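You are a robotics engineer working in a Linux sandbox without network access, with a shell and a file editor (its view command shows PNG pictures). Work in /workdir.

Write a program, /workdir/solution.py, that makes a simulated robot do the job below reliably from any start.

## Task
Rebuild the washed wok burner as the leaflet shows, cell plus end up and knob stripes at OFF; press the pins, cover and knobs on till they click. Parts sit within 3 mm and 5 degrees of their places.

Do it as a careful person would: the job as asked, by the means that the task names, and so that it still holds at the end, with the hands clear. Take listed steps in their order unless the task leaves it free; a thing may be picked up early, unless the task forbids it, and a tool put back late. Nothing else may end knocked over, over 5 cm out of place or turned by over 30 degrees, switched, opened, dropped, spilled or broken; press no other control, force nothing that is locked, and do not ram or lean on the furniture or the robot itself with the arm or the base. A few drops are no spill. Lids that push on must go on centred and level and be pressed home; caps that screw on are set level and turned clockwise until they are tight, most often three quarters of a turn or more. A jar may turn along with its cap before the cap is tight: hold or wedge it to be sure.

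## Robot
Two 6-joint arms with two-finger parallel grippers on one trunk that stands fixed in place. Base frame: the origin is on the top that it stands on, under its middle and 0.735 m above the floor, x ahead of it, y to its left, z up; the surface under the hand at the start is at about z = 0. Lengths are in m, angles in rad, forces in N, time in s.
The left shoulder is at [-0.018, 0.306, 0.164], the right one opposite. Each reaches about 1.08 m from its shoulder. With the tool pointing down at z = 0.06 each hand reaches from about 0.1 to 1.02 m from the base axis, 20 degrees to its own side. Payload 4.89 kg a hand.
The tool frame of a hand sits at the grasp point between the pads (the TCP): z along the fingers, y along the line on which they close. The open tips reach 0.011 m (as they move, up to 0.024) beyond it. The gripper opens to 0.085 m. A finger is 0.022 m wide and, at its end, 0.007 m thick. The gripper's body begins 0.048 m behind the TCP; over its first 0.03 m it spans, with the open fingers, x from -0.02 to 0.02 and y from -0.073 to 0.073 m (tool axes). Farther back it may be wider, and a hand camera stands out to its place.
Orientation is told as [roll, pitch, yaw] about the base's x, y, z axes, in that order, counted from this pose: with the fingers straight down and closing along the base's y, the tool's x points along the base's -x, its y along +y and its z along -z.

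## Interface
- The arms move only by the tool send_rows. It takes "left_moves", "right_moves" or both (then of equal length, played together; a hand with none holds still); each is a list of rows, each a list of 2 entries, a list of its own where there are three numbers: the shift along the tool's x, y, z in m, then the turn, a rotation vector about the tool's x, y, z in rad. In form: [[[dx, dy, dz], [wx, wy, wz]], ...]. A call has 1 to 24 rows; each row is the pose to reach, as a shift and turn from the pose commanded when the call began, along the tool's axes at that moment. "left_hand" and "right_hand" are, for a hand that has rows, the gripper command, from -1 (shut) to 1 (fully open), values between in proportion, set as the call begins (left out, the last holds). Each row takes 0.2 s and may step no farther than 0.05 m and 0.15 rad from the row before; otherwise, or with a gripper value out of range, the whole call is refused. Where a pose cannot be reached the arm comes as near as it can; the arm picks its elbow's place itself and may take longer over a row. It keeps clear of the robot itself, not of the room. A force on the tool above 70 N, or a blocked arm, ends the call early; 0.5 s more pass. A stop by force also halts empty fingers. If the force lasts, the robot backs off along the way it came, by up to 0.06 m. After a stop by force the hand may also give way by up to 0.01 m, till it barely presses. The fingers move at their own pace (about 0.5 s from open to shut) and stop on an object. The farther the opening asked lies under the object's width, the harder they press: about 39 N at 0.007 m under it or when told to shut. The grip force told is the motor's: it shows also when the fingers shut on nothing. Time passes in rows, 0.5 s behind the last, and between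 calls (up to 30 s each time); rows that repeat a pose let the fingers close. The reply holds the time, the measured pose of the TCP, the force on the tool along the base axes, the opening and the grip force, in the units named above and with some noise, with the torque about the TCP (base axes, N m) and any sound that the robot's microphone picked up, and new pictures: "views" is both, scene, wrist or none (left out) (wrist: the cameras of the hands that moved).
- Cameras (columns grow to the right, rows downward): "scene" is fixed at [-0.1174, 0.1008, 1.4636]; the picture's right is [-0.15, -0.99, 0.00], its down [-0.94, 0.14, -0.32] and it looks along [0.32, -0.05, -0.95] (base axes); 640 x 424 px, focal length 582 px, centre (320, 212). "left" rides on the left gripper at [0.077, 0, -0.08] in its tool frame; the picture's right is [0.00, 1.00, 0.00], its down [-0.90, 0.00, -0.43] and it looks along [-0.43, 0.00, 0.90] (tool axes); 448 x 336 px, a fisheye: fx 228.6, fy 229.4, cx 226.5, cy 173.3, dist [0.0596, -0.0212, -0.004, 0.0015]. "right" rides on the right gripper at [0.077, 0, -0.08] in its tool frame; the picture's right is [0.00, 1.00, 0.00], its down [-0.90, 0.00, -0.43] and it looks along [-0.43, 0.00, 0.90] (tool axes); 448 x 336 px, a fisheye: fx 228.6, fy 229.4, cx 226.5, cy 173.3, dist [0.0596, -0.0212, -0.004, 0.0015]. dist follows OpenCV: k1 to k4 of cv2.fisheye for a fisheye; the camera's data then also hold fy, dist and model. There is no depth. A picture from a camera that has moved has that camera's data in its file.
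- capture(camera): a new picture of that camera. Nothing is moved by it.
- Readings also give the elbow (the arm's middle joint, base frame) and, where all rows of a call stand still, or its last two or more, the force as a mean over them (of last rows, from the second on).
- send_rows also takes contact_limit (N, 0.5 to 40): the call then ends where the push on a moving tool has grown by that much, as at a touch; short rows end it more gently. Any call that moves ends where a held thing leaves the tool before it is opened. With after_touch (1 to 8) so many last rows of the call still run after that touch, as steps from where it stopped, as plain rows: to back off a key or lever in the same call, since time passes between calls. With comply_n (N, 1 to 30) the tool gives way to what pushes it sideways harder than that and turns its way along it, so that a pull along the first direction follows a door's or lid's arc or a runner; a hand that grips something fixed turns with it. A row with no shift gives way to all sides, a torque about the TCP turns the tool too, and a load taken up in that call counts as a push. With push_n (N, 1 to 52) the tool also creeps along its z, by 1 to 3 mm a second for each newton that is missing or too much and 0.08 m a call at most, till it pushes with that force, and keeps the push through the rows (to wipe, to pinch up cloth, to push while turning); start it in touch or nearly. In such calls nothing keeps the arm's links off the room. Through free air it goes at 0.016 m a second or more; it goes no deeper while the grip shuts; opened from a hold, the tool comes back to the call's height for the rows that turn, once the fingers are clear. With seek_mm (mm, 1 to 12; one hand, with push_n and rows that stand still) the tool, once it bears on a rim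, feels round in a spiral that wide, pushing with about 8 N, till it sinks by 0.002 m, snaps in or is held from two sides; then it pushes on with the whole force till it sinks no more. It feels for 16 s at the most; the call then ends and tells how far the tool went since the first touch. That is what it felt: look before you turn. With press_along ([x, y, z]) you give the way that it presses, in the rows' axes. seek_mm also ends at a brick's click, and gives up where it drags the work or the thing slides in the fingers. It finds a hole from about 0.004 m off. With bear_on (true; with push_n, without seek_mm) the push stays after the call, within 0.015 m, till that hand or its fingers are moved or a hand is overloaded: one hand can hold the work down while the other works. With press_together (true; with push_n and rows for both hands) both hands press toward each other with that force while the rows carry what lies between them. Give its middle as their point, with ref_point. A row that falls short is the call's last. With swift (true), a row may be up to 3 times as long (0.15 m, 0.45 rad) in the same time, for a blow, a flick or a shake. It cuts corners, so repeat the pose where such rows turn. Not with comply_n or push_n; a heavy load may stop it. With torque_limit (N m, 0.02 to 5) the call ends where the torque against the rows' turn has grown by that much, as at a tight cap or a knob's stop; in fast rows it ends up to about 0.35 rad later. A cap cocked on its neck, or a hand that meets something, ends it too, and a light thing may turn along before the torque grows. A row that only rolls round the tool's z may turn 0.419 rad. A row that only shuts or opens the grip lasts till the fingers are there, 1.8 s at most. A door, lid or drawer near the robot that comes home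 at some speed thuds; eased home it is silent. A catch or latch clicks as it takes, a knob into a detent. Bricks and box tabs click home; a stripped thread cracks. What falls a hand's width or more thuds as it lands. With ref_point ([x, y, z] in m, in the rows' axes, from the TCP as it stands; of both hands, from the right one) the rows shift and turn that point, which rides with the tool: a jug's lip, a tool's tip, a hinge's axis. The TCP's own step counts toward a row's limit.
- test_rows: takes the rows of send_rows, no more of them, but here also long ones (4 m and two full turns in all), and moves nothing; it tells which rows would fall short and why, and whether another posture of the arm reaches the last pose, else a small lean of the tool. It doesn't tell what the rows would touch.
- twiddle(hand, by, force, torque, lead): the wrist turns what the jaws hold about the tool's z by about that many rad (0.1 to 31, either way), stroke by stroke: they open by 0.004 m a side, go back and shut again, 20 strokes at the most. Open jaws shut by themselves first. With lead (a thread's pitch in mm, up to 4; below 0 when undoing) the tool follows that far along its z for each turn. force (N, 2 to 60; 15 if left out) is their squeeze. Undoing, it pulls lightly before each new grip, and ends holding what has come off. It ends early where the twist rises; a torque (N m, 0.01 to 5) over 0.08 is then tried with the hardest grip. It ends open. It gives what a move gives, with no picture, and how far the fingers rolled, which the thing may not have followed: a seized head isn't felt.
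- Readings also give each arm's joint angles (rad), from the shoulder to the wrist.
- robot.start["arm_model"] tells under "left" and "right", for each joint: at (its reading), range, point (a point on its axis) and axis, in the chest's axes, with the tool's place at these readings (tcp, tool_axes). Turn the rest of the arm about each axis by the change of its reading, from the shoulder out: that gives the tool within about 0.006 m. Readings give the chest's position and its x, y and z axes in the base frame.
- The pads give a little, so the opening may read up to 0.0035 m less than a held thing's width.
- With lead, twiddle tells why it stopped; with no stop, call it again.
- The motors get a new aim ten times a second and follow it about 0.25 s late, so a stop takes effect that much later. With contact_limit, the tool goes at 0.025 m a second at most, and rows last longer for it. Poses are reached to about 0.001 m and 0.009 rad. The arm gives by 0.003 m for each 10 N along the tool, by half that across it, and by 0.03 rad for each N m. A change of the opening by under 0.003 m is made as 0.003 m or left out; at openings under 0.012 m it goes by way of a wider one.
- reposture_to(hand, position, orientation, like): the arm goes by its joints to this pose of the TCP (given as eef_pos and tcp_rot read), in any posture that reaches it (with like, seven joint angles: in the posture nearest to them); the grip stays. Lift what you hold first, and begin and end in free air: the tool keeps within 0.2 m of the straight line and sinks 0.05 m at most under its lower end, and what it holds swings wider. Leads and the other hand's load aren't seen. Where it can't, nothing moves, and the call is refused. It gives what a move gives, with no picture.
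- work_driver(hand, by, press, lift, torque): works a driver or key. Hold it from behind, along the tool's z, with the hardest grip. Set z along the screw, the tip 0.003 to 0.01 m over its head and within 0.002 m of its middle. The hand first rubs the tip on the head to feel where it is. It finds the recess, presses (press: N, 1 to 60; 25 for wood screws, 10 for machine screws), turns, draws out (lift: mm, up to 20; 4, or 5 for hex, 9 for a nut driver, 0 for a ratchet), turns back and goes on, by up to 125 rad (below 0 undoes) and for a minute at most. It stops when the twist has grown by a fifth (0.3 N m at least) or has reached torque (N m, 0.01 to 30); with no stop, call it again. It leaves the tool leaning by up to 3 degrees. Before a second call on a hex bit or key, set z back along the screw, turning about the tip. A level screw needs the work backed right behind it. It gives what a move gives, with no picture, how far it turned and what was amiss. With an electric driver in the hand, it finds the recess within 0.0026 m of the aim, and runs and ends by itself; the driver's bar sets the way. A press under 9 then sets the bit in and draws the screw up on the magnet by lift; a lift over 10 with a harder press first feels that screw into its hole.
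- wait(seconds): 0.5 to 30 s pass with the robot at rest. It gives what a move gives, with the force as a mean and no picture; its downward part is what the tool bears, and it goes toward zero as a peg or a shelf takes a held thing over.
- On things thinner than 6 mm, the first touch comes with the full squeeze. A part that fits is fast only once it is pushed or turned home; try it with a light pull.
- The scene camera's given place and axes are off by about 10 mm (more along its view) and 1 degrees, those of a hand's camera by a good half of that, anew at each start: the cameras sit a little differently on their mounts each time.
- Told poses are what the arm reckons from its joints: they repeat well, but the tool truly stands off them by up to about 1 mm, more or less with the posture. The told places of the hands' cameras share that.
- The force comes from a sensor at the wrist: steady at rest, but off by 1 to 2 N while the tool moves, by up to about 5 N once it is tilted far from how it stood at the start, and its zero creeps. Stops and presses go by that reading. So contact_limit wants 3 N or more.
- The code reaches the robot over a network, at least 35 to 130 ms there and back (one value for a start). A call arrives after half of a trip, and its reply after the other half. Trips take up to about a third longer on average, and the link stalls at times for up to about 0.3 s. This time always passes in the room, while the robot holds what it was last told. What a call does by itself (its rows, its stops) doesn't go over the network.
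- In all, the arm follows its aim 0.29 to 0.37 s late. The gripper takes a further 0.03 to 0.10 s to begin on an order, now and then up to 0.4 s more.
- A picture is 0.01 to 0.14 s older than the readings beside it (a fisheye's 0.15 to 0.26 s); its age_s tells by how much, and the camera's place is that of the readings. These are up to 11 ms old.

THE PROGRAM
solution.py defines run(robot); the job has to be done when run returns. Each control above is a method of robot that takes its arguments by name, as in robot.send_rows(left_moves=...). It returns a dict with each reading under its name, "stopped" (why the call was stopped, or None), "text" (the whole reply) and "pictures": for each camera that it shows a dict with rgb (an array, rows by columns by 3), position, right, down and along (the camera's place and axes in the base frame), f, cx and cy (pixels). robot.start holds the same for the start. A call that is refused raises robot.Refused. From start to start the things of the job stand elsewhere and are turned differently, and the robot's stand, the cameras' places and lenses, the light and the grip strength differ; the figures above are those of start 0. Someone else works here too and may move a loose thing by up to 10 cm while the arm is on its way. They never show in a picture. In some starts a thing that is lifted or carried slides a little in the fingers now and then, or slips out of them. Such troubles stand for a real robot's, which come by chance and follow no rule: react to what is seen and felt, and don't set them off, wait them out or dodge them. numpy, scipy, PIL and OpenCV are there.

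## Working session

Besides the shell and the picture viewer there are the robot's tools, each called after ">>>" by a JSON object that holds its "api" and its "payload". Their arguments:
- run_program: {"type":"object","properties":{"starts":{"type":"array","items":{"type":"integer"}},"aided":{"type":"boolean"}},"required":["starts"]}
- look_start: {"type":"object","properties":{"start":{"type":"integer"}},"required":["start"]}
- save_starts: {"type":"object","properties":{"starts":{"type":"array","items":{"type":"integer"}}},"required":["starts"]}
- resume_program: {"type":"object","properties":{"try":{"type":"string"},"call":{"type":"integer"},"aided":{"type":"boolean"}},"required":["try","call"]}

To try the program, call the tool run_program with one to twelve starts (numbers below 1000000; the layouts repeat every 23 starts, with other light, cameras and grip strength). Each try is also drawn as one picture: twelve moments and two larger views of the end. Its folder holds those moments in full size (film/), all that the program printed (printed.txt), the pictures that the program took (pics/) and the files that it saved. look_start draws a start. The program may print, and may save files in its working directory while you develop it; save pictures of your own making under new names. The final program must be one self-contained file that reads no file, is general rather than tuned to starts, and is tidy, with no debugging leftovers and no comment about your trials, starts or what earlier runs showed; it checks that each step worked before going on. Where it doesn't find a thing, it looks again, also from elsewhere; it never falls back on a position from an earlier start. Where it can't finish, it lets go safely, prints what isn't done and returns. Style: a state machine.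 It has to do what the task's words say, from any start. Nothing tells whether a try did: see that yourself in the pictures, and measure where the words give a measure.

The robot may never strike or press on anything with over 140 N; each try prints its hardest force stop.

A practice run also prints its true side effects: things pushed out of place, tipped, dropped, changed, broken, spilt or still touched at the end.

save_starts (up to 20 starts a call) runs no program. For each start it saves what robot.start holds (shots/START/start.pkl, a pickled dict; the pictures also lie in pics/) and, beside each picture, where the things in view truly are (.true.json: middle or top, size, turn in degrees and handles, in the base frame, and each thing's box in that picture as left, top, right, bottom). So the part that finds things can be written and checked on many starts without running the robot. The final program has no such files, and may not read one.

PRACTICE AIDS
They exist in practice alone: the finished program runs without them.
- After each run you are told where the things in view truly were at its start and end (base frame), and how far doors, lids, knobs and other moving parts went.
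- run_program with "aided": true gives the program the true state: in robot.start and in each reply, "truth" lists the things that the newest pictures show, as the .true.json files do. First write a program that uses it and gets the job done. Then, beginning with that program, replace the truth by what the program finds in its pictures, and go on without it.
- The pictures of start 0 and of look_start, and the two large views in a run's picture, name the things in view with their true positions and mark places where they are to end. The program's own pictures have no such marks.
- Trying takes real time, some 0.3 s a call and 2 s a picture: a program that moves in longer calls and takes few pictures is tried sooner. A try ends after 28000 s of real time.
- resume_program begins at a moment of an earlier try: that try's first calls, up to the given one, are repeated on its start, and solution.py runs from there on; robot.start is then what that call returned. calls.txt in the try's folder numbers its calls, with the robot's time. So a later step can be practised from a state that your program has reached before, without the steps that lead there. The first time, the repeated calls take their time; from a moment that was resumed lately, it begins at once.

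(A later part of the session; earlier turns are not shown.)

```bash
cd /workdir; cat src/f_scene.py
```

```text
# ---------------------------------------------------------------- finding things

CELL_SIZE, CUBE, TILE = 0.002, 0.005, 0.05
STANDING = [0.01, 0.01, 1e-6, 1e-6, 1e-6, 0.2]
LOOSE = [0.01, 0.01, 0.01, 0.3, 0.3, 0.3]
GROUND = [box((-2000, -2000, -100), (2000, 2000, 0)), tube(0, 52, 0, 20),
          tube(0, 76, 0, 60, 60, 420), tube(0, 76, 0, 60, 60, -420)]


def colour_map(image, colour):
    """How much each pixel of a balanced picture looks like the named colour."""
    red, green, blue = np.moveaxis(image, -1, 0)
    warmth = (red - blue) / (red + blue + 0.1)
    if colour == 'dark':
        return ramp(-np.maximum(np.maximum(red, green), blue), -0.55, -0.35)
    if colour == 'teal':
        return ramp((green - red) / (green + red + 0.1), 0.005, 0.035) * ramp(green, 0.3, 0.5)
    if colour == 'blue':
        return ramp(-warmth, 0.1, 0.22)
    hue = (green - blue) / np.maximum(red - blue, 0.01)
    low, high = {'red': (-0.4, 0.2), 'copper': (0.15, 0.52), 'brass': (0.52, 1.1)}[colour]
    return ramp(warmth, 0.12, 0.3) * ramp(hue, low - 0.05, low + 0.05) * ramp(-hue, -high - 0.05, -high + 0.05)


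def flank(model, pose, radius, heights, views, hiders):
    """The colours that the views show on a round part's side at these heights (mm)."""
    colours = [np.zeros((0, 3))]
    for view in views:
        eye = carry(inverse(pose), view.eye)
        points = (np.outer(heights, UP) + radius * unit(eye * [1, 1, 0])) * MM
        pixels, seen = view.sees(carry(pose, points))
        seen &= ~model.bulk.hide(points, eye) & ~hiders.hide(carry(pose, points), view.eye)
        colours.append(sample(view.image, pixels)[seen])
    return np.vstack(colours)


def tint(colours, colour):
    return colour_map(colours, colour).sum() / max(len(colours), 1)


def chart(views, area, height, colour, hiders):
    """Edge directions and a colour on a level plane, as all the views together show them."""
    coarse = flat_grid(*(np.arange(low, high, 4 * CELL_SIZE) for low, high in area), height)
    size = (coarse.shape[1] * 4, coarse.shape[0] * 4)
    total, weights = np.zeros((*size[::-1], 3), np.float32), np.full(size[::-1], 0.15, np.float32)
    for view in views:
        pixels, seen = view.sees(coarse)
        distance = norm(coarse - view.eye)
        seen &= distance < 0.55
        if seen.any():
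            seen[seen] = ~hiders.hide(coarse[seen], view.eye)
            weight = cv2.erode(np.float32(seen * np.minimum(0.3 / distance, 1.4) ** 3), np.ones((2, 2)))
            weight = cv2.resize(weight, size)
            flat = sample(view.image, cv2.resize(np.float32(pixels), size))
            total[..., :2] += grain(flat, 0.025) * weight[..., None]
            if colour:
                total[..., 2] += colour_map(flat, colour) * weight
            weights += weight
    return total / weights[..., None], coarse[0, 0] - [1.5 * CELL_SIZE, 1.5 * CELL_SIZE, 0]


def stencil(model, rest, level):
    """What a chart shows of a thing in a resting pose, sliced at a level: its rims and its area."""
    edges = edges_moved(rest, model.edges)
    half = math.ceil((norm(edges[:, 0, :2]).max() + 0.012) / CELL_SIZE)
    offsets = np.arange(-half, half + 1) * CELL_SIZE
    grid = flat_grid(offsets, offsets, level - 0.5 * MM)
    distance = model.bulk.distance(carry(inverse(rest), grid.reshape(-1, 3))).reshape(grid.shape[:2])
    inside, around = distance < 0, (distance > 0.003) & (distance < 0.011)
    kernel = np.zeros(grid.shape, np.float32)
    kernel[..., 2] = inside / inside.sum() - 0.7 * around / around.sum()
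    rims = edges[(np.abs(edges[:, 0, 2] - level) < 0.8 * MM) & (np.abs(edges[:, 1, 2]) < 0.1)]
    for place, tangent in rims[:, :2]:
        column, row = np.round(place[:2] / CELL_SIZE).astype(int) + half
        kernel[row, column, :2] -= doubled(tangent) / len(rims)
    return kernel


def spots(model, colour, level, rests, views, area, floor, hiders, count):
    """The likeliest poses of a thing that rests in one of the given ways on a floor."""
    evidence, corner = chart(views, area, floor + level, colour, hiders)
    responses = [cv2.filter2D(evidence[..., channel], -1, kernel[..., channel], borderType=cv2.BORDER_CONSTANT)
                 for kernel in (stencil(model, rest, level) for rest in rests) for channel in range(3)]
    responses = np.reshape(responses, (len(rests), 3, *evidence.shape[:2]))
    rims, colours = responses[:, :2].sum(1), responses[:, 2]
    responses = np.minimum(colours + rims, 2 * colours) if colour else rims
    best = responses.max(0)
    rows, columns = np.nonzero((best == maximum_filter(best, 9)) & (best > 0.15))
    order = np.argsort(-best[rows, columns])[:count]
    return [shift(corner[0] + column * CELL_SIZE, corner[1] + row * CELL_SIZE, floor)
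            @ rests[responses[:, row, column].argmax()] for row, column in zip(rows[order], columns[order])]


def resting(model, spin, up=UP):
    """The pose of a thing over the origin, with its lowest point at height 0 and this side of it up."""
    pose = turn(2, spin) @ tipped(up, UP) @ shift(*-model.middle)
    return shift(z=-carry(pose, model.edges[:, 0])[:, 2].min()) @ pose


def side_up(model, direction):
    """Of the sides that can be up when a thing lies flat, the one nearest to a direction."""
    return unit(direction * [model is not ARM, 1, 0])


def levelled(model, pose):
    """The nearest pose in which the thing stands, lies or is upside down on level ground."""
    up, middle = pose[2, :3], shift(*carry(pose, model.middle))
    rest = unit(up * UP) if abs(up[2]) > 0.7 else side_up(model, up)
    return middle @ tipped(pose[:3, :3] @ rest, UP) @ inverse(middle) @ pose


@functools.cache
def attitudes(model):
    """Turns that cover all the ways in which a thing can lie."""
    step = np.clip(0.011 / model.size, 0.13, 0.3)
    count = int(2 * TURN / step ** 2)
    spins = np.arange(0, TURN, step if model is ARM else TURN)
    return Rotation.from_euler('ZYZ', [(2.4 * k, math.acos(1 - (2 * k + 1) / count), spin)
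                                       for k in range(count) for spin in spins]).as_matrix()


class Space:
    """The space over one tile of the table as a grid of cubes, to seek a part that may lie any way."""

    def __init__(self, kind, views, centre, solids):
        self.kind, self.model = kind, kind.model
        margin = self.model.size + 2 * CUBE
        axes = [np.arange(low - margin, high + margin, CUBE) for low, high in (*square(centre, TILE / 2), (0, 0.14))]
        self.shape = [len(axis) for axis in axes]
        self.strides = np.array([self.shape[1] * self.shape[2], self.shape[2], 1])
        points = self.points = np.stack(np.meshgrid(*axes, indexing='ij'), -1).reshape(-1, 3)
        self.inner = np.all(np.abs(points - points.mean(0)) < np.ptp(points, axis=0) / 2 - margin + CUBE, 1)
        self.clearance = solids.around(points[::7], 0.02).distance(points)
        free, (votes, vetoes), sights = self.clearance > -CUBE / 2, np.zeros((2, len(points))), []
        for view in closest(views, np.r_[centre[:2], 0.03], 10):
            pixels, seen = view.sees(points)
            seen &= free & (norm(points - view.eye) < 0.42)
            if seen.any():
                between_them = solids.around(np.linspace(points[seen][::40], view.eye, 12).reshape(-1, 3), 0.02)
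                seen[seen] = ~between_them.hide(points[seen] + CUBE / 2 * UP, view.eye)
                level = self.likeness(view)[tuple(np.round(pixels[seen, ::-1]).astype(int).T)]
                votes[seen] += level > 0.5
                vetoes[seen] += level < 0.2
                sights.append((view, seen))
        self.likely = self.grown(votes >= 2 + 3 * vetoes, 1)
        self.possible = self.grown((self.clearance > 0) & (votes >= 3 * vetoes), 1)
        self.sights = sorted(sights, key=lambda sight: -(1 / norm(points[sight[1] & self.likely] - sight[0].eye)).sum())[:5]

    def likeness(self, view):
        """For each pixel, whether it may show the part: by its colour, or else by an edge nearby."""
        if self.kind.colour in ('white', None):
            return cv2.dilate(np.float32(2 * norm(view.grain)), np.ones((11, 11)))
        return cv2.dilate(colour_map(view.image, self.kind.colour), np.ones((3, 3)))

    def grown(self, cubes, steps):
        return maximum_filter(cubes.reshape(self.shape), 2 * steps + 1).ravel()

    def steps(self, vectors):
        return np.round(vectors / CUBE).astype(int) @ self.strides

    def fitting(self):
        """Turns and middles with which the part would touch something and lie where it may be."""
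        model, found = self.model, [np.zeros((0, 2), int)]
        inside = model.filling[model.filling[:, 2] < self.kind.painted * MM, :3] - model.middle
        hollow = max(model.bulk.distance(model.middle[None])[0], 0)
        middles = np.flatnonzero(self.inner & self.grown(self.likely, round(hollow / CUBE)))
        for index, attitude in enumerate(attitudes(model) if len(middles) else ()):
            cubes, steps = middles, self.steps(inside @ attitude.T)
            for some in (steps[:3], steps[3:]):
                cubes = cubes[self.possible[cubes[:, None] + some].all(1)]
            cubes = cubes[self.likely[cubes[:, None] + steps].mean(1) > 0.6]
            clearance = self.clearance[cubes[:, None] + self.steps((model.corners - model.middle) @ attitude.T)]
            cubes = cubes[np.abs(clearance.min(1)) < 1.2 * CUBE]
            found.append(np.column_stack([np.full(len(cubes), index), cubes]))
        trace('fitting', len(middles), sum(map(len, found)))  # dev
        found = np.random.default_rng(0).permutation(np.vstack(found))[:80000]
        return attitudes(model)[found[:, 0]], self.points[found[:, 1]]

    def agreement(self, turns, middles):
        """How well the part's contour in each pose runs along edges, give or take some pixels."""
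        edges, angles = self.model.edges[::2], np.arange(8) * TURN / 8
        places = edges[:, 0] - self.model.middle
        total, counts = np.zeros(len(turns)), np.full(len(turns), 25.0)
        for view, sight in self.sights:
            field = np.maximum(view.grain @ np.float32([np.cos(angles), np.sin(angles)]), 0)
            field = cv2.dilate(field, np.ones((7, 7)))
            field = cv2.GaussianBlur(field - 0.7 * field.mean(-1, keepdims=True), (0, 0), 1.75)
            for some in np.array_split(np.arange(len(turns)), len(turns) // 2000 + 1):
                eyes = np.einsum('nji,nj->ni', turns[some], view.eye - middles[some])
                first, second = (eyes @ edges[:, face].T > (edges[:, face] * places).sum(1) for face in (2, 3))
                poses, picked = np.nonzero(first != second)
                points, tangents = (np.einsum('nij,nj->ni', turns[some[poses]], vectors[picked])
                                    for vectors in (places, edges[:, 1]))
                points += middles[some[poses]]
                seen = sight.take(self.steps(points - self.points[0]), mode='clip')
                poses, points, tangents = some[poses[seen]], points[seen], tangents[seen]
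                pixels = view.project(points)
                along = view.project(points + MM * tangents) - pixels
                bins = np.round(np.arctan2(along[:, 1], along[:, 0]) * 16 / TURN + 4).astype(int) % 8
                columns, rows = np.clip(np.round(pixels).astype(int), 0, np.array(field.shape[1::-1]) - 1).T
                total += np.bincount(poses, field[rows, columns, bins], len(total))
                counts += np.bincount(poses, minlength=len(total))
        return total / counts

    def poses(self, count):
        """Of all the poses that fit, some different ones that agree best with the views."""
        model, found = self.model, []
        turns, middles = self.fitting()
        scores = self.agreement(turns, middles)
        for index in np.argsort(-scores)[:1500]:
            pose = shift(*middles[index] - turns[index] @ model.middle)
            pose[:3, :3] = turns[index]
            if len(found) < count and scores[index] > 0.12 and apart(model, pose, found) > 0.007:
                found.append(pose)
        return found


def apart(model, pose, others):
    """How far a thing's ends in one pose are at least from where they are in the others."""
    marks = model.corners if model is ARM else model.middle + np.outer([-1, 1], model.size * UP)
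    return min((norm(carry(pose, marks) - carry(other, marks)).max() for other in others), default=math.inf)


def peaks(scores, count):
    """The highest peaks of scores that go round a circle."""
    found = np.flatnonzero(scores == maximum_filter(scores, 9, mode='wrap'))
    return found[np.argsort(-scores[found])][:count]


def square(point, reach):
    return np.add.outer(point[:2], [-reach, reach])


def closest(views, point, count=5, hiders=Solids(GROUND)):
    """The nearest views that show a point well."""
    distances = [view.remoteness(point[None], hiders)[0] for view in views]
    return [views[index] for index in np.argsort(distances)[:count] if distances[index] < math.inf]


def stripe_turned(pose, views):
    """A knob's pose, turned so that its x runs along the white stripe, and how clear that is."""
    angles = np.linspace(0, TURN, 120, endpoint=False)
    radii = np.linspace(5, 16, 8)[:, None] * MM
    points = carry(pose, np.stack(np.broadcast_arrays(radii * np.cos(angles), radii * np.sin(angles), 0.024), -1))
    total, counts = np.zeros(len(angles)), np.full(len(angles), 0.5)
    for view in views:
        pixels, seen = view.sees(points)
        level = sample(view.image, pixels).mean(-1)
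        sides = np.maximum(np.roll(level, 12, 1), np.roll(level, -12, 1))
        total += ((level - sides) / (level + sides + 0.1) * seen).sum(0)
        counts += seen.sum(0)
    score = total / counts
    near = np.abs(wrap(angles - angles[score.argmax()])) < 0.3
    mean = (np.maximum(score - score.max() / 2, 0) * near * np.exp(1j * angles)).sum()
    return pose @ turn(2, np.angle(mean)), score.max()


def stripe_aligned(pose, views):
    """A knob's pose, turned so that its x runs exactly along the edges of its stripe."""
    pose = stripe_turned(pose, views)[0]
    stripe = fit(STRIPE, pose, views, [MM, MM, 1e-6, 1e-6, 1e-6, 0.1], None, (3, 2, 1.5, 1.5), pose[:3, :3])
    return pose @ turn(2, between(pose, stripe)[1][2])


def doubt(kind, pose, views, hiders):
    """How much the colours and marks at a pose speak against a part of this kind."""
    model = kind.model
    if model in (KNOB, COVER):
        facing = [view for view in views if unit(carry(inverse(pose), view.eye))[2] > 0.35]
        return 0.3 * (bool(facing) and (stripe_turned(pose, facing)[1] > 0.1) != (model is KNOB))
    if model is CELL:
        foot, top = (tint(flank(model, pose, 16.4, heights, views, hiders), 'red') for heights in ((5, 12), (48, 55)))
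        return 0.3 * (top > foot)
    if model is PIN:
        body = flank(model, pose, 5.8, (16, 22, 28), views, hiders)
        return 0.3 * ((tint(body, 'copper') > 0.3) != (kind.colour == 'copper'))
< truncated lines 279-380 >
...)
                level = np.log(sample(view.image, pixels).mean(-1) + 0.05)
                seen = seen[:, :-4] & seen[:, 4:]
                total += (np.clip(level[:, :-4] - level[:, 4:], -0.3, 0.3) * seen).sum(0)
                counts += seen.sum(0)
            score = total / counts
            return places[score.argmax() + 2] if score.max() > 0.13 else None

        along = np.arange(0, 0.6, 0.02)
        found = (edge(np.arange(-0.45, -1.2, -0.002), along, 1), edge(np.arange(0.45, 1.2, 0.002), along, 1),
                 edge(np.arange(0.6, 1.0, 0.002), np.arange(-0.5, 0, 0.02), 0))
        self.right, self.left, self.far = (old if new is None else new for old, new
                                           in zip((self.right, self.left, self.far), found))
        return dict(zip(('right', 'left', 'far'), found))

    def burner_spots(self, views):
        """The likeliest places of the case's black ring."""
        return spots(CASE, 'dark', 0.1, [np.eye(4)], views, self.area, 0, Solids(self.walls()), 2)

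    def find_case(self, hand, views):
        """Tries every heading of the case, and keeps the first that bears a close fit."""
        own = [view for view in views if view.hand == hand]
        for spot in self.burner_spots(own):
            near = closest(own, carry(spot, [0, 0, 0.1]), 4)
            poses = [spot @ turn(2, spin) for spin in np.arange(0, TURN, 0.07)]
            scores = np.array([sum(best_shift(CASE, pose, [view], nearby(0.016, 0.002))[0] for view in near)
                               for pose in poses])
            for index in peaks(scores, 2):
                self.case = poses[index]
                if self.calibrate(hand, views):
                    return True
                self.case = None
        return False

    def calibrate(self, hand, views):
        """Fits the case and the way that this hand's camera sits on its mount."""
        own = [view for view in views if view.hand == hand]
        case = self.case
        for reaches in ((14, 12, 10, 8, 6), (6, 4, 3), (3, 2, 1.5)):
            hiders = Solids(self.on_case(case))
            case = fit(CASE, case, own, STANDING, hiders, reaches, calibrate=True)
        trace('calibrate', hand, match(CASE, case, own, hiders), case[:2, 3], heading(case))  # dev
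        if match(CASE, case, own, hiders) < 0.68:
            self.mounts[hand] = np.eye(4)
            return False
        self.case = case
        for part in self.parts:
            part.pose = part.pose if part.seat is None else case @ part.seat
        return True

    def find_leaflet(self, views):
        hiders = Solids(moved(self.case, CASE.solids))
        score, pose = max((best_shift(LEAFLET, shift(x, y), views, nearby(0.03, 0.004), hiders)
                           for x in self.far - np.array([0.17, 0.23])
                           for y in np.arange(self.right + 0.23, self.left - 0.2, 0.06)), key=lambda entry: entry[0])
        self.leaflet = pose if score > 0.2 else None

    def find_mat(self, views):
        """Finds the drying board by its colour, and its heading by its edges and the racked arms."""
        known, self.mat = self.mat, None
        hiders = Solids(self.things())
        if known is not None:
            self.mat = fit(MAT, known, closest(views, carry(known, MAT.middle), 8), STANDING, hiders, (3, 2, 1.5))
            return
        evidence, corner = chart(views, self.area, 0.008, 'teal', hiders)
        teal = cv2.GaussianBlur(np.float32(evidence[..., 2] > 0.2), (0, 0), 40, borderType=cv2.BORDER_CONSTANT)
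        middle = corner + CELL_SIZE * np.r_[np.unravel_index(teal.argmax(), teal.shape)[::-1], 0]
        near = closest(views, middle, 5)
        scores, poses = zip(*(best_shift(MAT, shift(*middle[:2]) @ turn(2, spin) @ shift(*-MAT.middle[:2]),
                                         near, nearby(0.036, 0.003), hiders) for spin in np.arange(0, TURN, 0.045)))
        best = 0.3
        for index in peaks(np.array(scores), 4):
            pose = fit(MAT, poses[index], near, STANDING, hiders)
            racked = np.mean([match(ARM, pose @ place, near, hiders) for place in seats(RACK, 0)])
            score = match(MAT, pose, near, hiders) + racked - 0.15
            trace('mat', score, racked, pose[:2, 3], heading(pose))  # dev
            if score > best:
                best, self.mat = score, pose

    def grounded(self, points):
        """The points on the table, the mat or the deck that lie straight under or over these."""
        points, fixtures = np.array(points) * [1, 1, 0], Solids(self.fixtures())
        for height in (8, 15, DECK):
            points[fixtures.distance(points + 2 * MM * UP) < 0, 2] = height * MM
        return points

    def settled(self, model, pose):
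        """The pose with the thing's lowest point on the ground under its middle."""
        ground = self.grounded([carry(pose, model.middle)])[0, 2]
        return shift(z=ground - carry(pose, model.edges[:, 0])[:, 2].min()) @ pose

    def propped(self, model, pose):
        """The pose with one side raised, where the thing stands across the mat's edge."""
        middle, points = carry(pose, model.middle), carry(pose, model.edges[::3, 0])
        heights = np.minimum(self.grounded(points)[:, 2], 8 * MM)
        if np.ptp(heights) == 0:
            return pose
        uphill = unit((heights - heights.mean()) @ points * [1, 1, 0])
        lean = 5.5 * MM / ((points - middle) @ uphill).max()
        return nudged(pose, middle, np.r_[0, 0, 5.5 * MM - points[:, 2].min(), np.cross(uphill, UP) * min(lean, 0.4)])

    def free_places(self, part, count=4):
        """Points on the bare table with room around them, the roomiest and nearest first."""
        points = flat_grid(np.arange(0.22, 0.6, 0.02), np.arange(self.right + 0.1, self.left - 0.1, 0.02)).reshape(-1, 3)
        room = Solids(self.things()[1:] + self.walls()).distance(points) - part.kind.model.size
        worth = np.where(room > 0.03, np.minimum(room, 0.1) - 0.04 * norm(points - part.middle), -1)
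        places = []
        while len(places) < count and worth.max() > -1:
            places.append(points[worth.argmax()])
            worth[norm(points - places[-1]) < 0.17] = -1
        return places

    def homes(self, kind):
        return [] if self.mat is None else [self.mat @ home for home in kind.homes]

    def measure(self, kind, guess, views, hiders):
        """A score and a refined pose; the part is taken to rest level unless it clearly fits better otherwise."""
        model, results = kind.model, []
        if tilt(guess) < 0.001:
            level, leaning = guess, self.propped(model, guess)
        else:
            level, leaning = self.settled(model, levelled(model, guess)), guess
        grounds = self.grounded(carry(level, model.middle) + nearby(0.008, 0.008))[:, 2]
        starts = [(shift(z=step) @ level, STANDING, 0.02 * bool(step)) for step in set(grounds - grounds[4])]
        for pose, slack, handicap in starts + [(leaning, LOOSE, 0.06)]:
            pose = best_shift(model, pose, views, nearby(0.006, 0.0015), hiders)[1]
            if model is KNOB:
                pose = stripe_turned(fit(model, pose, views, slack, hiders, (4, 3)), views)[0]
            pose = fit(model, pose, views, slack, hiders, (4, 3, 2, 1.5))
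            points = carry(pose, model.edges[::3, 0])
            afloat = hiders.distance(points).min() > 3 * MM or points[:, 2].min() < -3 * MM
            results.append((match(model, pose, views, hiders) - handicap - 0.3 * afloat, pose))
        score, pose = max(results, key=lambda entry: entry[0])
        flipped = pose @ shift(*2 * model.middle) @ DOWN
        if model is COVER:
            flipped = fit(model, flipped, views, LOOSE, hiders)
            pose = flipped if match(HOLLOW, flipped, views, hiders) > 0.45 else pose
        elif model in (BEZEL, RING) and pose[2, 2] < 0:
            pose = flipped
        return score - doubt(kind, pose, views, hiders), pose

    def scan(self, kind, area, views, count):
        """Tries an upright part's outline all over an area; gives the best poses."""
        things, shifts, tried = Solids(self.things()), nearby(0.012, 0.0015), []
        points = flat_grid(*(np.arange(low + 0.012, high, 0.024) for low, high in area)).reshape(-1, 3)
        points = self.grounded(points)
        points = points[things.distance(points + 0.02 * UP) > -0.008]
        distances = [np.where(view.sees(points + 0.02 * UP)[1] & ~things.hide(points + 0.035 * UP, view.eye),
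                              norm(points - view.eye), 9) for view in views]
        for point, distance in zip(points, np.transpose(distances)):
            near = [views[index] for index in np.argsort(distance)[:4] if distance[index] < 0.4]
            around = point + nearby(0.012, 0.002) + 0.01 * UP
            if sum(norm(sample(view.grain, view.project(around))).max() > 0.3 for view in near) > 1:
                tried.append(best_shift(kind.model, shift(*point), near, shifts))
        poses = (pose for _, pose in sorted(tried, key=lambda entry: -entry[0]))
        return list(itertools.islice((pose for pose in poses if self.vacant(kind, pose, 4 * MM)), count))

    def upright_guesses(self, kind, views, area, floors):
        """Poses at which a part of this kind may stand."""
        if kind.colour == 'white':
            return self.scan(kind, area, views, 10)
        model, hiders = kind.model, Solids(self.things())
        rests = [resting(model, spin) for spin in np.arange(0, TURN, TURN / 24 if model is ARM else TURN)]
        found = [spot for floor in floors for spot in
                 spots(model, kind.colour, kind.level * MM, rests, views, area, floor, hiders, len(kind.seats) + 5)]
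        return self.homes(kind) + [self.settled(model, spot) for spot in found]

    def fallen_guesses(self, kind, views, centre, count):
        """Poses in which a part of this kind may lie or lean over one tile."""
        model, hiders, tried, found = kind.model, Solids(self.things() + self.walls()), [], []
        space = Space(kind, views, centre, hiders)
        near = [view for view, _ in space.sights]
        for pose in space.poses(count):
            pose = fit(model, pose, near, LOOSE, hiders, (9, 6, 4, 3, 2, 1.5))
            tried.append((match(model, pose, near, hiders) - doubt(kind, pose, near, hiders), pose))
        for score, pose in sorted(tried, key=lambda entry: -entry[0]):
            if score > 0.3 and apart(model, pose, found) > 0.004 and self.vacant(kind, pose, 5 * MM):
                found.append(pose)
        return found[:4]

    def candidates(self, kind, views, guesses):
        """Scores and poses of what may be parts of this kind, the best first."""
        model, hiders, found = kind.model, Solids(self.things()), []
        for guess in guesses:
            near = closest(views, carry(guess, model.middle), 5, hiders)
            known = apart(model, guess, [pose for score, pose in found if score > 0.65]) < 0.006
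            if len(near) > 1 and not known and self.vacant(kind, guess, 9 * MM):
                found.append(self.measure(kind, guess, near, hiders))
        return sorted((entry for entry in found if self.vacant(kind, entry[1])), key=lambda entry: -entry[0])

    def vacant(self, kind, pose, overlap=3 * MM):
        """Whether a part could be there without running into what is known."""
        return Solids(self.things() + self.walls()).gap(placed(pose, kind.model.filling)) > -overlap

    def find_parts(self, views, area):
        """Looks for upright parts whose places aren't known: the plainest first, as they hide the others."""
        plain, dark = ('blue', 'brass', 'red', 'copper'), ('dark', None)
        for colours, least in ((plain, 0.58), (dark, 0.62), (plain + dark, 0.5), (('white',), 0.48)):
            missing = [part for part in self.parts if part.pose is None and part.kind.colour in colours]
            found = [(score, kind, pose) for kind in dict.fromkeys(part.kind for part in missing) for score, pose
                     in self.candidates(kind, views, self.upright_guesses(kind, views, area, [0.004]))]
            for score, kind, pose in sorted(found, key=lambda entry: -entry[0]):
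                part = next((part for part in missing if part.kind is kind and part.pose is None), None)
                ok = part and score > least and self.vacant(kind, pose)  # dev
                found_trace(self, kind, score, pose, ok)  # dev
                if part and score > least and self.vacant(kind, pose):
                    part.pose = pose

    def suspects(self, kind, views, middle, reach):
        """Places near a point where a part may be: upright ones, then the others from the middle outward."""
        area = self.within(square(middle, reach))
        tiles = flat_grid(*(np.arange(low + TILE / 4, high + TILE / 4, TILE) for low, high in area)).reshape(-1, 3)
        rings = np.array_split(tiles[np.argsort(norm(tiles - middle))], len(tiles) // 9 + 1)
        fallen = ([pose for tile in ring for pose in self.fallen_guesses(kind, views, tile, 15)] for ring in rings)
        for guesses in itertools.chain([self.upright_guesses(kind, views, area, [0.004, DECK * MM])], fallen):
            yield from (pose for score, pose in self.candidates(kind, views, guesses)[:3] if score > kind.least - 0.15)

    def fit_case(self, views, hiders):
        """The case's pose as these views show it, or None if it isn't about where it was."""
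        hiders = Solids(self.on_case(self.case) + hiders)
        case = fit(CASE, self.case, views, [2 * MM, 2 * MM, 0.5 * MM, 0.002, 0.002, 0.01], hiders, (4, 3, 2, 1.5))
        trace('case', (between(self.case, case)[0] / MM).round(2), between(self.case, case)[1].round(4), round(match(CASE, case, views, hiders), 2))  # dev
        return case if match(CASE, case, views, hiders) > 0.35 else None

    def measure_seated(self, part, views, seat, least=0.25):
        """A part's pose at its seat: snug unless another fits clearly better; None if it isn't there."""
        model, hiders = part.kind.model, Solids(self.things(part)[1:])
        starts = [(seat, [MM, MM, 0.3 * MM, 0.005, 0.005, 0.01], 0)]
        starts += [(shift(z=share * part.kind.entry * MM) @ seat, LOOSE, 0.12) for share in (0, 0.5, 1)]
        results = []
        for pose, slack, handicap in starts:
            pose = fit(model, pose, views, slack, hiders, (6, 4, 3, 2, 1.5) if handicap else (3, 2, 1.5))
            results.append((match(model, pose, views, hiders) - handicap, pose))
        score, pose = max(results, key=lambda entry: entry[0])
        pose = stripe_aligned(pose, views) if model is KNOB else pose
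        trace('seated', part.kind.name, [round(float(r[0]), 2) for r in results], (between(seat, pose)[0] / MM).round(1), np.degrees(between(seat, pose)[1]).round(1), round(astray(part.kind, pose, seat), 2))  # dev
        return pose if score > least else None
```

```bash
cd /workdir; sed -n 278,382p src/f_scene.py; cat src/e_vision.py
```

```text
        return 0.3 * ((tint(body, 'copper') > 0.3) != (kind.colour == 'copper'))
    return 0


def held_pose(model, expected, views, down):
    """A held part's pose in the tool's frame, and the views that still show it so.

    Since the older views it may have slid down the pads.
    """
    sag = 0.05 if model in (PAN, RING) else 0.01
    slack, newest = [2 * MM, 0.7 * MM, 0.5 * MM, sag, 0.015, 0.01], views[-1:]
    if model is KNOB:
        expected = stripe_aligned(expected, newest)
    pose = fit(model, expected, views, slack, None, (4, 3, 2, 1.5))
    slid = best_shift(model, pose, newest, np.outer(np.arange(3, 13, 0.5) * MM, down))[1]
    slid = fit(model, slid, newest, slack, None, (3, 2, 1.5))
    trace('held', round(match(model, pose, newest), 2), round(match(model, slid, newest), 2), ((slid - pose)[:3, 3] / MM).round(1))  # dev
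    if match(model, slid, newest) > max(match(model, pose, newest) + 0.15, 0.4):
        pose, views = slid, newest
    return (stripe_aligned(pose, newest) if model is KNOB else pose), views


def astray(kind, pose, seat):
    """How far a part is off its seat, as a share of the 3 mm and 5 degrees that are allowed."""
    error = inverse(seat) @ pose
    angle = tilt(error) if kind.round else norm(between(seat, pose)[1])
    return max(norm(carry(error, kind.model.middle) - kind.model.middle) / 0.003, angle / math.radians(5))


@dataclass(eq=False)
class Part:
    kind: Kind
    pose: np.ndarray = None      # None while it isn't known to lie anywhere
    seat: np.ndarray = None      # in the case's frame, once it sits there
    last: np.ndarray = None      # the point at which it went missing
    troubles: int = 0            # how often there was no way to grip it

    @property
    def middle(self):
        return carry(self.pose, self.kind.model.middle)

    def rank(self):
        """Among like parts: first a missing one or one astray on the case, last the troublesome and the fallen."""
        return () if self.pose is None else (self.troubles, self.middle[2] < DECK * MM, round(tilt(self.pose), 1))


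class Scene:
    """What is known of the table and the things on it."""

    def __init__(self, robot_balls):
        self.mounts = {hand: np.eye(4) for hand in HANDS}
        self.case = self.mat = self.leaflet = None
        self.parts = [Part(kind) for kind in KINDS for _ in kind.seats]
        low = (robot_balls[:, :3] - robot_balls[:, 3:]).min(0)
        high = (robot_balls[:, :3] + robot_balls[:, 3:]).max(0)
        self.far = max(high[0], 0.7)
        self.right, self.left = min(low[1], -BASE[1] - 0.1), max(high[1], BASE[1] + 0.1)

    @property
    def area(self):
        return (-0.05, self.far - 0.02), (self.right + 0.02, self.left - 0.02)

    def within(self, area):
        return np.clip(area, *np.transpose(self.area)[:, :, None])

    def loose(self):
        return [part for part in self.parts if part.seat is None]

    def forget(self, parts):
        for part in parts:
            if part.pose is not None:
                part.pose, part.last = None, part.middle

    def store(self):
        """The point about which most of the loose parts stand."""
        return self.case[:3, 3] if self.mat is None else carry(self.mat, MAT.middle)

    def things(self, *without):
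        """The solids of all that has been found."""
        known = [(CASE, self.case), (MAT, self.mat), (LEAFLET, self.leaflet)]
        known += [(part.kind.model, part.pose) for part in self.parts if part not in without]
        return GROUND + [solid for model, pose in known if pose is not None for solid in moved(pose, model.solids)]

    def on_case(self, case):
        """The solids of the seated parts, for a case at this pose."""
        return GROUND + [solid for part in self.parts if part.seat is not None
                         for solid in moved(case @ part.seat, part.kind.model.solids)]

    def fixtures(self):
        return self.things(*self.parts)

    def walls(self):
        return [box((-2000, -3000, 0), (2000, self.right / MM, 2000)),
                box((-2000, self.left / MM, 0), (2000, 3000, 2000)),
                box((self.far / MM, -2000, 0), (3000, 2000, 2000))]

    def find_walls(self, views):
        """The table's edges, where the bright top meets the darker walls."""
        def edge(places, others, across):
            points = flat_grid(places, others) if across == 0 else flat_grid(others, places).swapaxes(0, 1)
            total, counts = 0, 10
            for view in views:
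                pixels, seen = view.sees(points)
                level = np.log(sample(view.image, pixels).mean(-1) + 0.05)
                seen = seen[:, :-4] & seen[:, 4:]


# ---------------------------------------------------------------- pictures

def ramp(values, low, high):
    return np.clip((values - low) / (high - low), 0, 1)


def flat_grid(xs, ys, height=0.0):
    return np.stack(np.broadcast_arrays(np.asarray(xs)[None, :], np.asarray(ys)[:, None], height), -1)


def nearby(reach, step):
    offsets = np.arange(-reach, reach + step / 2, step)
    return flat_grid(offsets, offsets).reshape(-1, 3)


def sample(image, pixels):
    pixels = np.asarray(pixels, np.float32)
    flat = pixels.reshape(-1, pixels.shape[-2], 2)
    values = cv2.remap(image, flat, None, cv2.INTER_LINEAR, borderMode=cv2.BORDER_REPLICATE)
    return values.reshape(pixels.shape[:-1] + image.shape[2:])


def grain(image, floor):
    """Edge directions as doubled angles, near length 1 wherever the edge is above the floor."""
    dx, dy = (cv2.Sobel(image, -1, *order, scale=1 / 8) for order in ((1, 0), (0, 1)))
    xx, yy, xy = (product @ np.full(3, 1 / 3, np.float32) for product in (dx * dx, dy * dy, dx * dy))
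    return np.dstack([xx - yy, 2 * xy]) / (xx + yy + floor ** 2)[..., None]


def doubled(directions):
    x, y = directions[..., 0], directions[..., 1]
    return np.stack([x * x - y * y, 2 * x * y], -1)


class View:
    """A hand camera's picture, with white balance and exposure taken out."""

    def __init__(self, picture, hand, mounts, robot_balls):
        self.hand, self.mounts, self.robot_balls = hand, mounts, robot_balls
        self.told = shift(*picture['position'])
        axes = np.column_stack([picture[axis] for axis in ('right', 'down', 'along')])
        self.told[:3, :3] = Rotation.from_matrix(axes).as_matrix()
        self.focal = np.array([picture['f'], picture['fy']])
        self.centre = np.array([picture['cx'], picture['cy']])
        self.bend = [*picture['dist'][::-1], 1]
        image = cv2.GaussianBlur(picture['rgb'].astype(np.float32), (0, 0), 0.7)
        some = image[::4, ::4].reshape(-1, 3)
        level = some.mean(1)
        pale = some[(level > np.percentile(level, 55)) & (level < np.percentile(level, 90))]
        self.image = image / np.median(pale, 0)
        self.grain = grain(self.image, 0.018)
        self.depth, self.depth_mount = None, None

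    @property
    def pose(self):
        return self.told @ self.mounts[self.hand]

    @property
    def eye(self):
        return self.pose[:3, 3]

    def carried(self, move):
        """This view as if the camera and all that it shows had been moved."""
        view = copy.copy(self)
        view.told, view.robot_balls = move @ self.told, placed(move, self.robot_balls)
        return view

    def project(self, points):
        local = carry(inverse(self.pose), points)
        radius = norm(local[..., :2]) + 1e-12
        angle = np.arctan2(radius, local[..., 2])
        scale = angle * np.polyval(self.bend, np.minimum(angle, 1.3) ** 2) / radius
        return self.centre + self.focal * local[..., :2] * scale[..., None]

    def robot_depth(self):
        """For every other pixel, how far off the robot's own body is."""
        if self.depth_mount is not self.mounts[self.hand]:
            rows, columns = self.image.shape[:2]
            flat = (np.dstack(np.meshgrid(np.arange(0, columns, 2), np.arange(0, rows, 2)))
                    - self.centre) / self.focal
            angles = np.linspace(0, 1.3, 50)
            angle = np.interp(norm(flat), angles * np.polyval(self.bend, angles ** 2), angles)
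            rays = np.dstack([unit(flat) * np.sin(angle)[..., None], np.cos(angle)])
            rays = rays.astype(np.float32)
            self.depth = np.where(norm(flat) < 1.1, 9, 0).astype(np.float32)
            for *centre, radius in placed(inverse(self.pose), self.robot_balls):
                distance, radius = norm(centre), radius + 1.2 * MM
                if centre[2] > 0 and distance > radius + 0.01:
                    hit = rays @ np.float32(centre) > math.sqrt(distance ** 2 - radius ** 2)
                    self.depth[hit & (self.depth > distance - radius)] = distance - radius
            self.depth_mount = self.mounts[self.hand]
        return self.depth

    def sees(self, points):
        """The points' pixels, and which of them are in the picture and not behind the robot."""
        pixels = self.project(points)
        limit = np.array(self.image.shape[1::-1]) - 4
        inside = np.all((pixels > 3) & (pixels < limit), -1)
        cells = (np.clip(pixels, 0, limit) / 2 + 0.5).astype(int)
        return pixels, inside & (self.robot_depth()[cells[..., 1], cells[..., 0]] > norm(points - self.eye))

    def remoteness(self, points, hiders):
        """How far off the points are; those behind something or at the picture's border count as farther."""
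        pixels, seen = self.sees(points)
        border = np.minimum(pixels, self.image.shape[1::-1] - pixels).min(-1)
        extra = 0.15 * ramp(-border, -30, 0) + 0.2 * hiders.hide(points + 0.006 * UP, self.eye)
        return np.where(seen, norm(points - self.eye) + extra, math.inf)

    def outline(self, model, pose, hiders=None):
        """A thing's visible edge points, their pixels, normals and pixel shifts per metre."""
        points, tangents, contour = model.outline(carry(inverse(pose), self.eye))
        points, tangents = carry(pose, points), tangents @ pose[:3, :3].T
        pixels, seen = self.sees(points)
        if hiders is not None and seen.any():
            seen[seen] = ~hiders.hide(points[seen], self.eye)
        points, pixels, tangents, contour = points[seen], pixels[seen], tangents[seen], contour[seen]
        slopes = (self.project(points[:, None] + 1e-5 * np.eye(3)) - pixels[:, None]) / 1e-5
        normals = unit(np.einsum('ni,nij->nj', tangents, slopes))[:, ::-1] * [1, -1]
        return points, pixels, normals, slopes, contour

    def nearest_edges(self, pixels, normals, reach):
        """How far along each normal an edge lies, and how strong it is."""
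        offsets = np.arange(-reach - 1, reach + 1.1, 0.5)
        line = pixels[:, None] + normals[:, None] * offsets[:, None]
        values = sample(self.image, line)
        slope = norm(values[:, 2:] - values[:, :-2]) / math.sqrt(3)
        before, middle, after, offsets = slope[:, :-2], slope[:, 1:-1], slope[:, 2:], offsets[2:-2]
        aligned = (sample(self.grain, line[:, 2:-2]) * doubled(normals)[:, None]).sum(-1)
        peaks = np.where((middle >= before) & (middle > after) & (aligned > 0.15), middle, 0)
        pick = np.arange(len(pixels)), np.argmax(np.sqrt(peaks) * np.exp(-(offsets / reach) ** 2), 1)
        bend = np.minimum(before[pick] - 2 * middle[pick] + after[pick], -1e-6)
        fine = np.clip((before[pick] - after[pick]) / bend, -1, 1) / 4
        return offsets[pick[1]] + fine, peaks[pick]


def nudged(pose, pivot, change):
    """The pose after a shift and a turn about a pivot, both along the base's axes."""
    return shift(*pivot) @ twist(change) @ shift(*-pivot) @ pose


def fit(model, pose, views, slack, hiders=None, reaches=(5, 3, 2, 1.5), axes=None, calibrate=False):
    """Moves a pose until the model's edges lie on those in the views.

    slack tells how far the pose may be off: in m along, then in rad about, the given axes.
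    With calibrate, the mount of the views' camera is fitted too.
    """
    axes = np.eye(3) if axes is None else axes
    both = np.kron(np.eye(2), axes)
    stiffness = 1 / np.r_[slack, [5 * MM] * 3, [0.012] * 3][:12 if calibrate else 6] ** 2
    total = np.zeros(len(stiffness))
    for reach in reaches:
        pivot = carry(pose, model.middle)
        rows, misses, weights = [], [], []
        for view in views:
            points, pixels, normals, slopes, contour = view.outline(model, pose, hiders)
            if len(points) < 6:
                continue
            miss, strength = view.nearest_edges(pixels, normals, reach)
            pull = np.einsum('nij,nj->ni', slopes, normals)
            row = np.hstack([pull, np.cross(points - pivot, pull)]) @ both
            if calibrate:
                camera = np.hstack([pull, np.cross(points - view.eye, pull)])
                row = np.hstack([row, -camera @ np.kron(np.eye(2), view.pose[:3, :3])])
            rows.append(row)
            misses.append(miss)
            weights.append(ramp(strength, 0.005, 0.05) * np.where(contour | (reach < 2.5), 1, 0.4))
        if not rows:
            break
        rows, misses, weights = np.vstack(rows), np.hstack(misses), np.hstack(weights)
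        step = np.zeros(len(stiffness))
        for width in np.array([0.8, 0.5, 0.3, 0.25]) * reach:
            trust = weights / (1 + ((misses - rows @ step) / width) ** 2)
            step = np.linalg.solve(rows.T * trust @ rows + np.diag(stiffness),
                                   rows.T @ (trust * misses) - stiffness * total)
        total += step
        pose = nudged(pose, pivot, both @ step[:6])
        if calibrate:
            views[0].mounts[views[0].hand] = views[0].mounts[views[0].hand] @ twist(step[6:])
    return pose


def match(model, pose, views, hiders=None):
    """The share of a thing's visible edges that the views bear out, each within its own error."""
    found = looked = 0
    for view in views:
        _, pixels, normals, slopes, contour = view.outline(model, pose, hiders)
        if len(pixels) >= 6:
            miss, strength = view.nearest_edges(pixels, normals, 2.5)
            misses = miss - nearby(0.6 * MM, 0.6 * MM) @ np.einsum('nij,nj->in', slopes, normals)
            weight = np.where(contour, 1, 0.3)
            found += (ramp(-np.abs(misses), -1.3, -0.6) @ (weight * ramp(strength, 0.006, 0.024))).max()
            looked += weight.sum()
    return found / (looked + 10)


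def best_shift(model, pose, views, shifts, hiders=None):
    """Tries small shifts of a pose; gives the best one's score and pose."""
    scores, looked = np.zeros(len(shifts)), 10
    for view in views:
        _, pixels, normals, slopes, contour = view.outline(model, pose, hiders)
        if len(pixels) >= 6:
            every = slice(None, None, len(pixels) // 120 + 1)
            tried = pixels[every] + np.tensordot(shifts, slopes[every], (1, 1))
            weight = np.where(contour[every], 1, 0.3)
            scores += np.tensordot(sample(view.grain, tried), doubled(normals[every]) * weight[:, None])
            looked += weight.sum()
    best = np.argmax(scores)
    return scores[best] / looked, shift(*shifts[best]) @ pose
```

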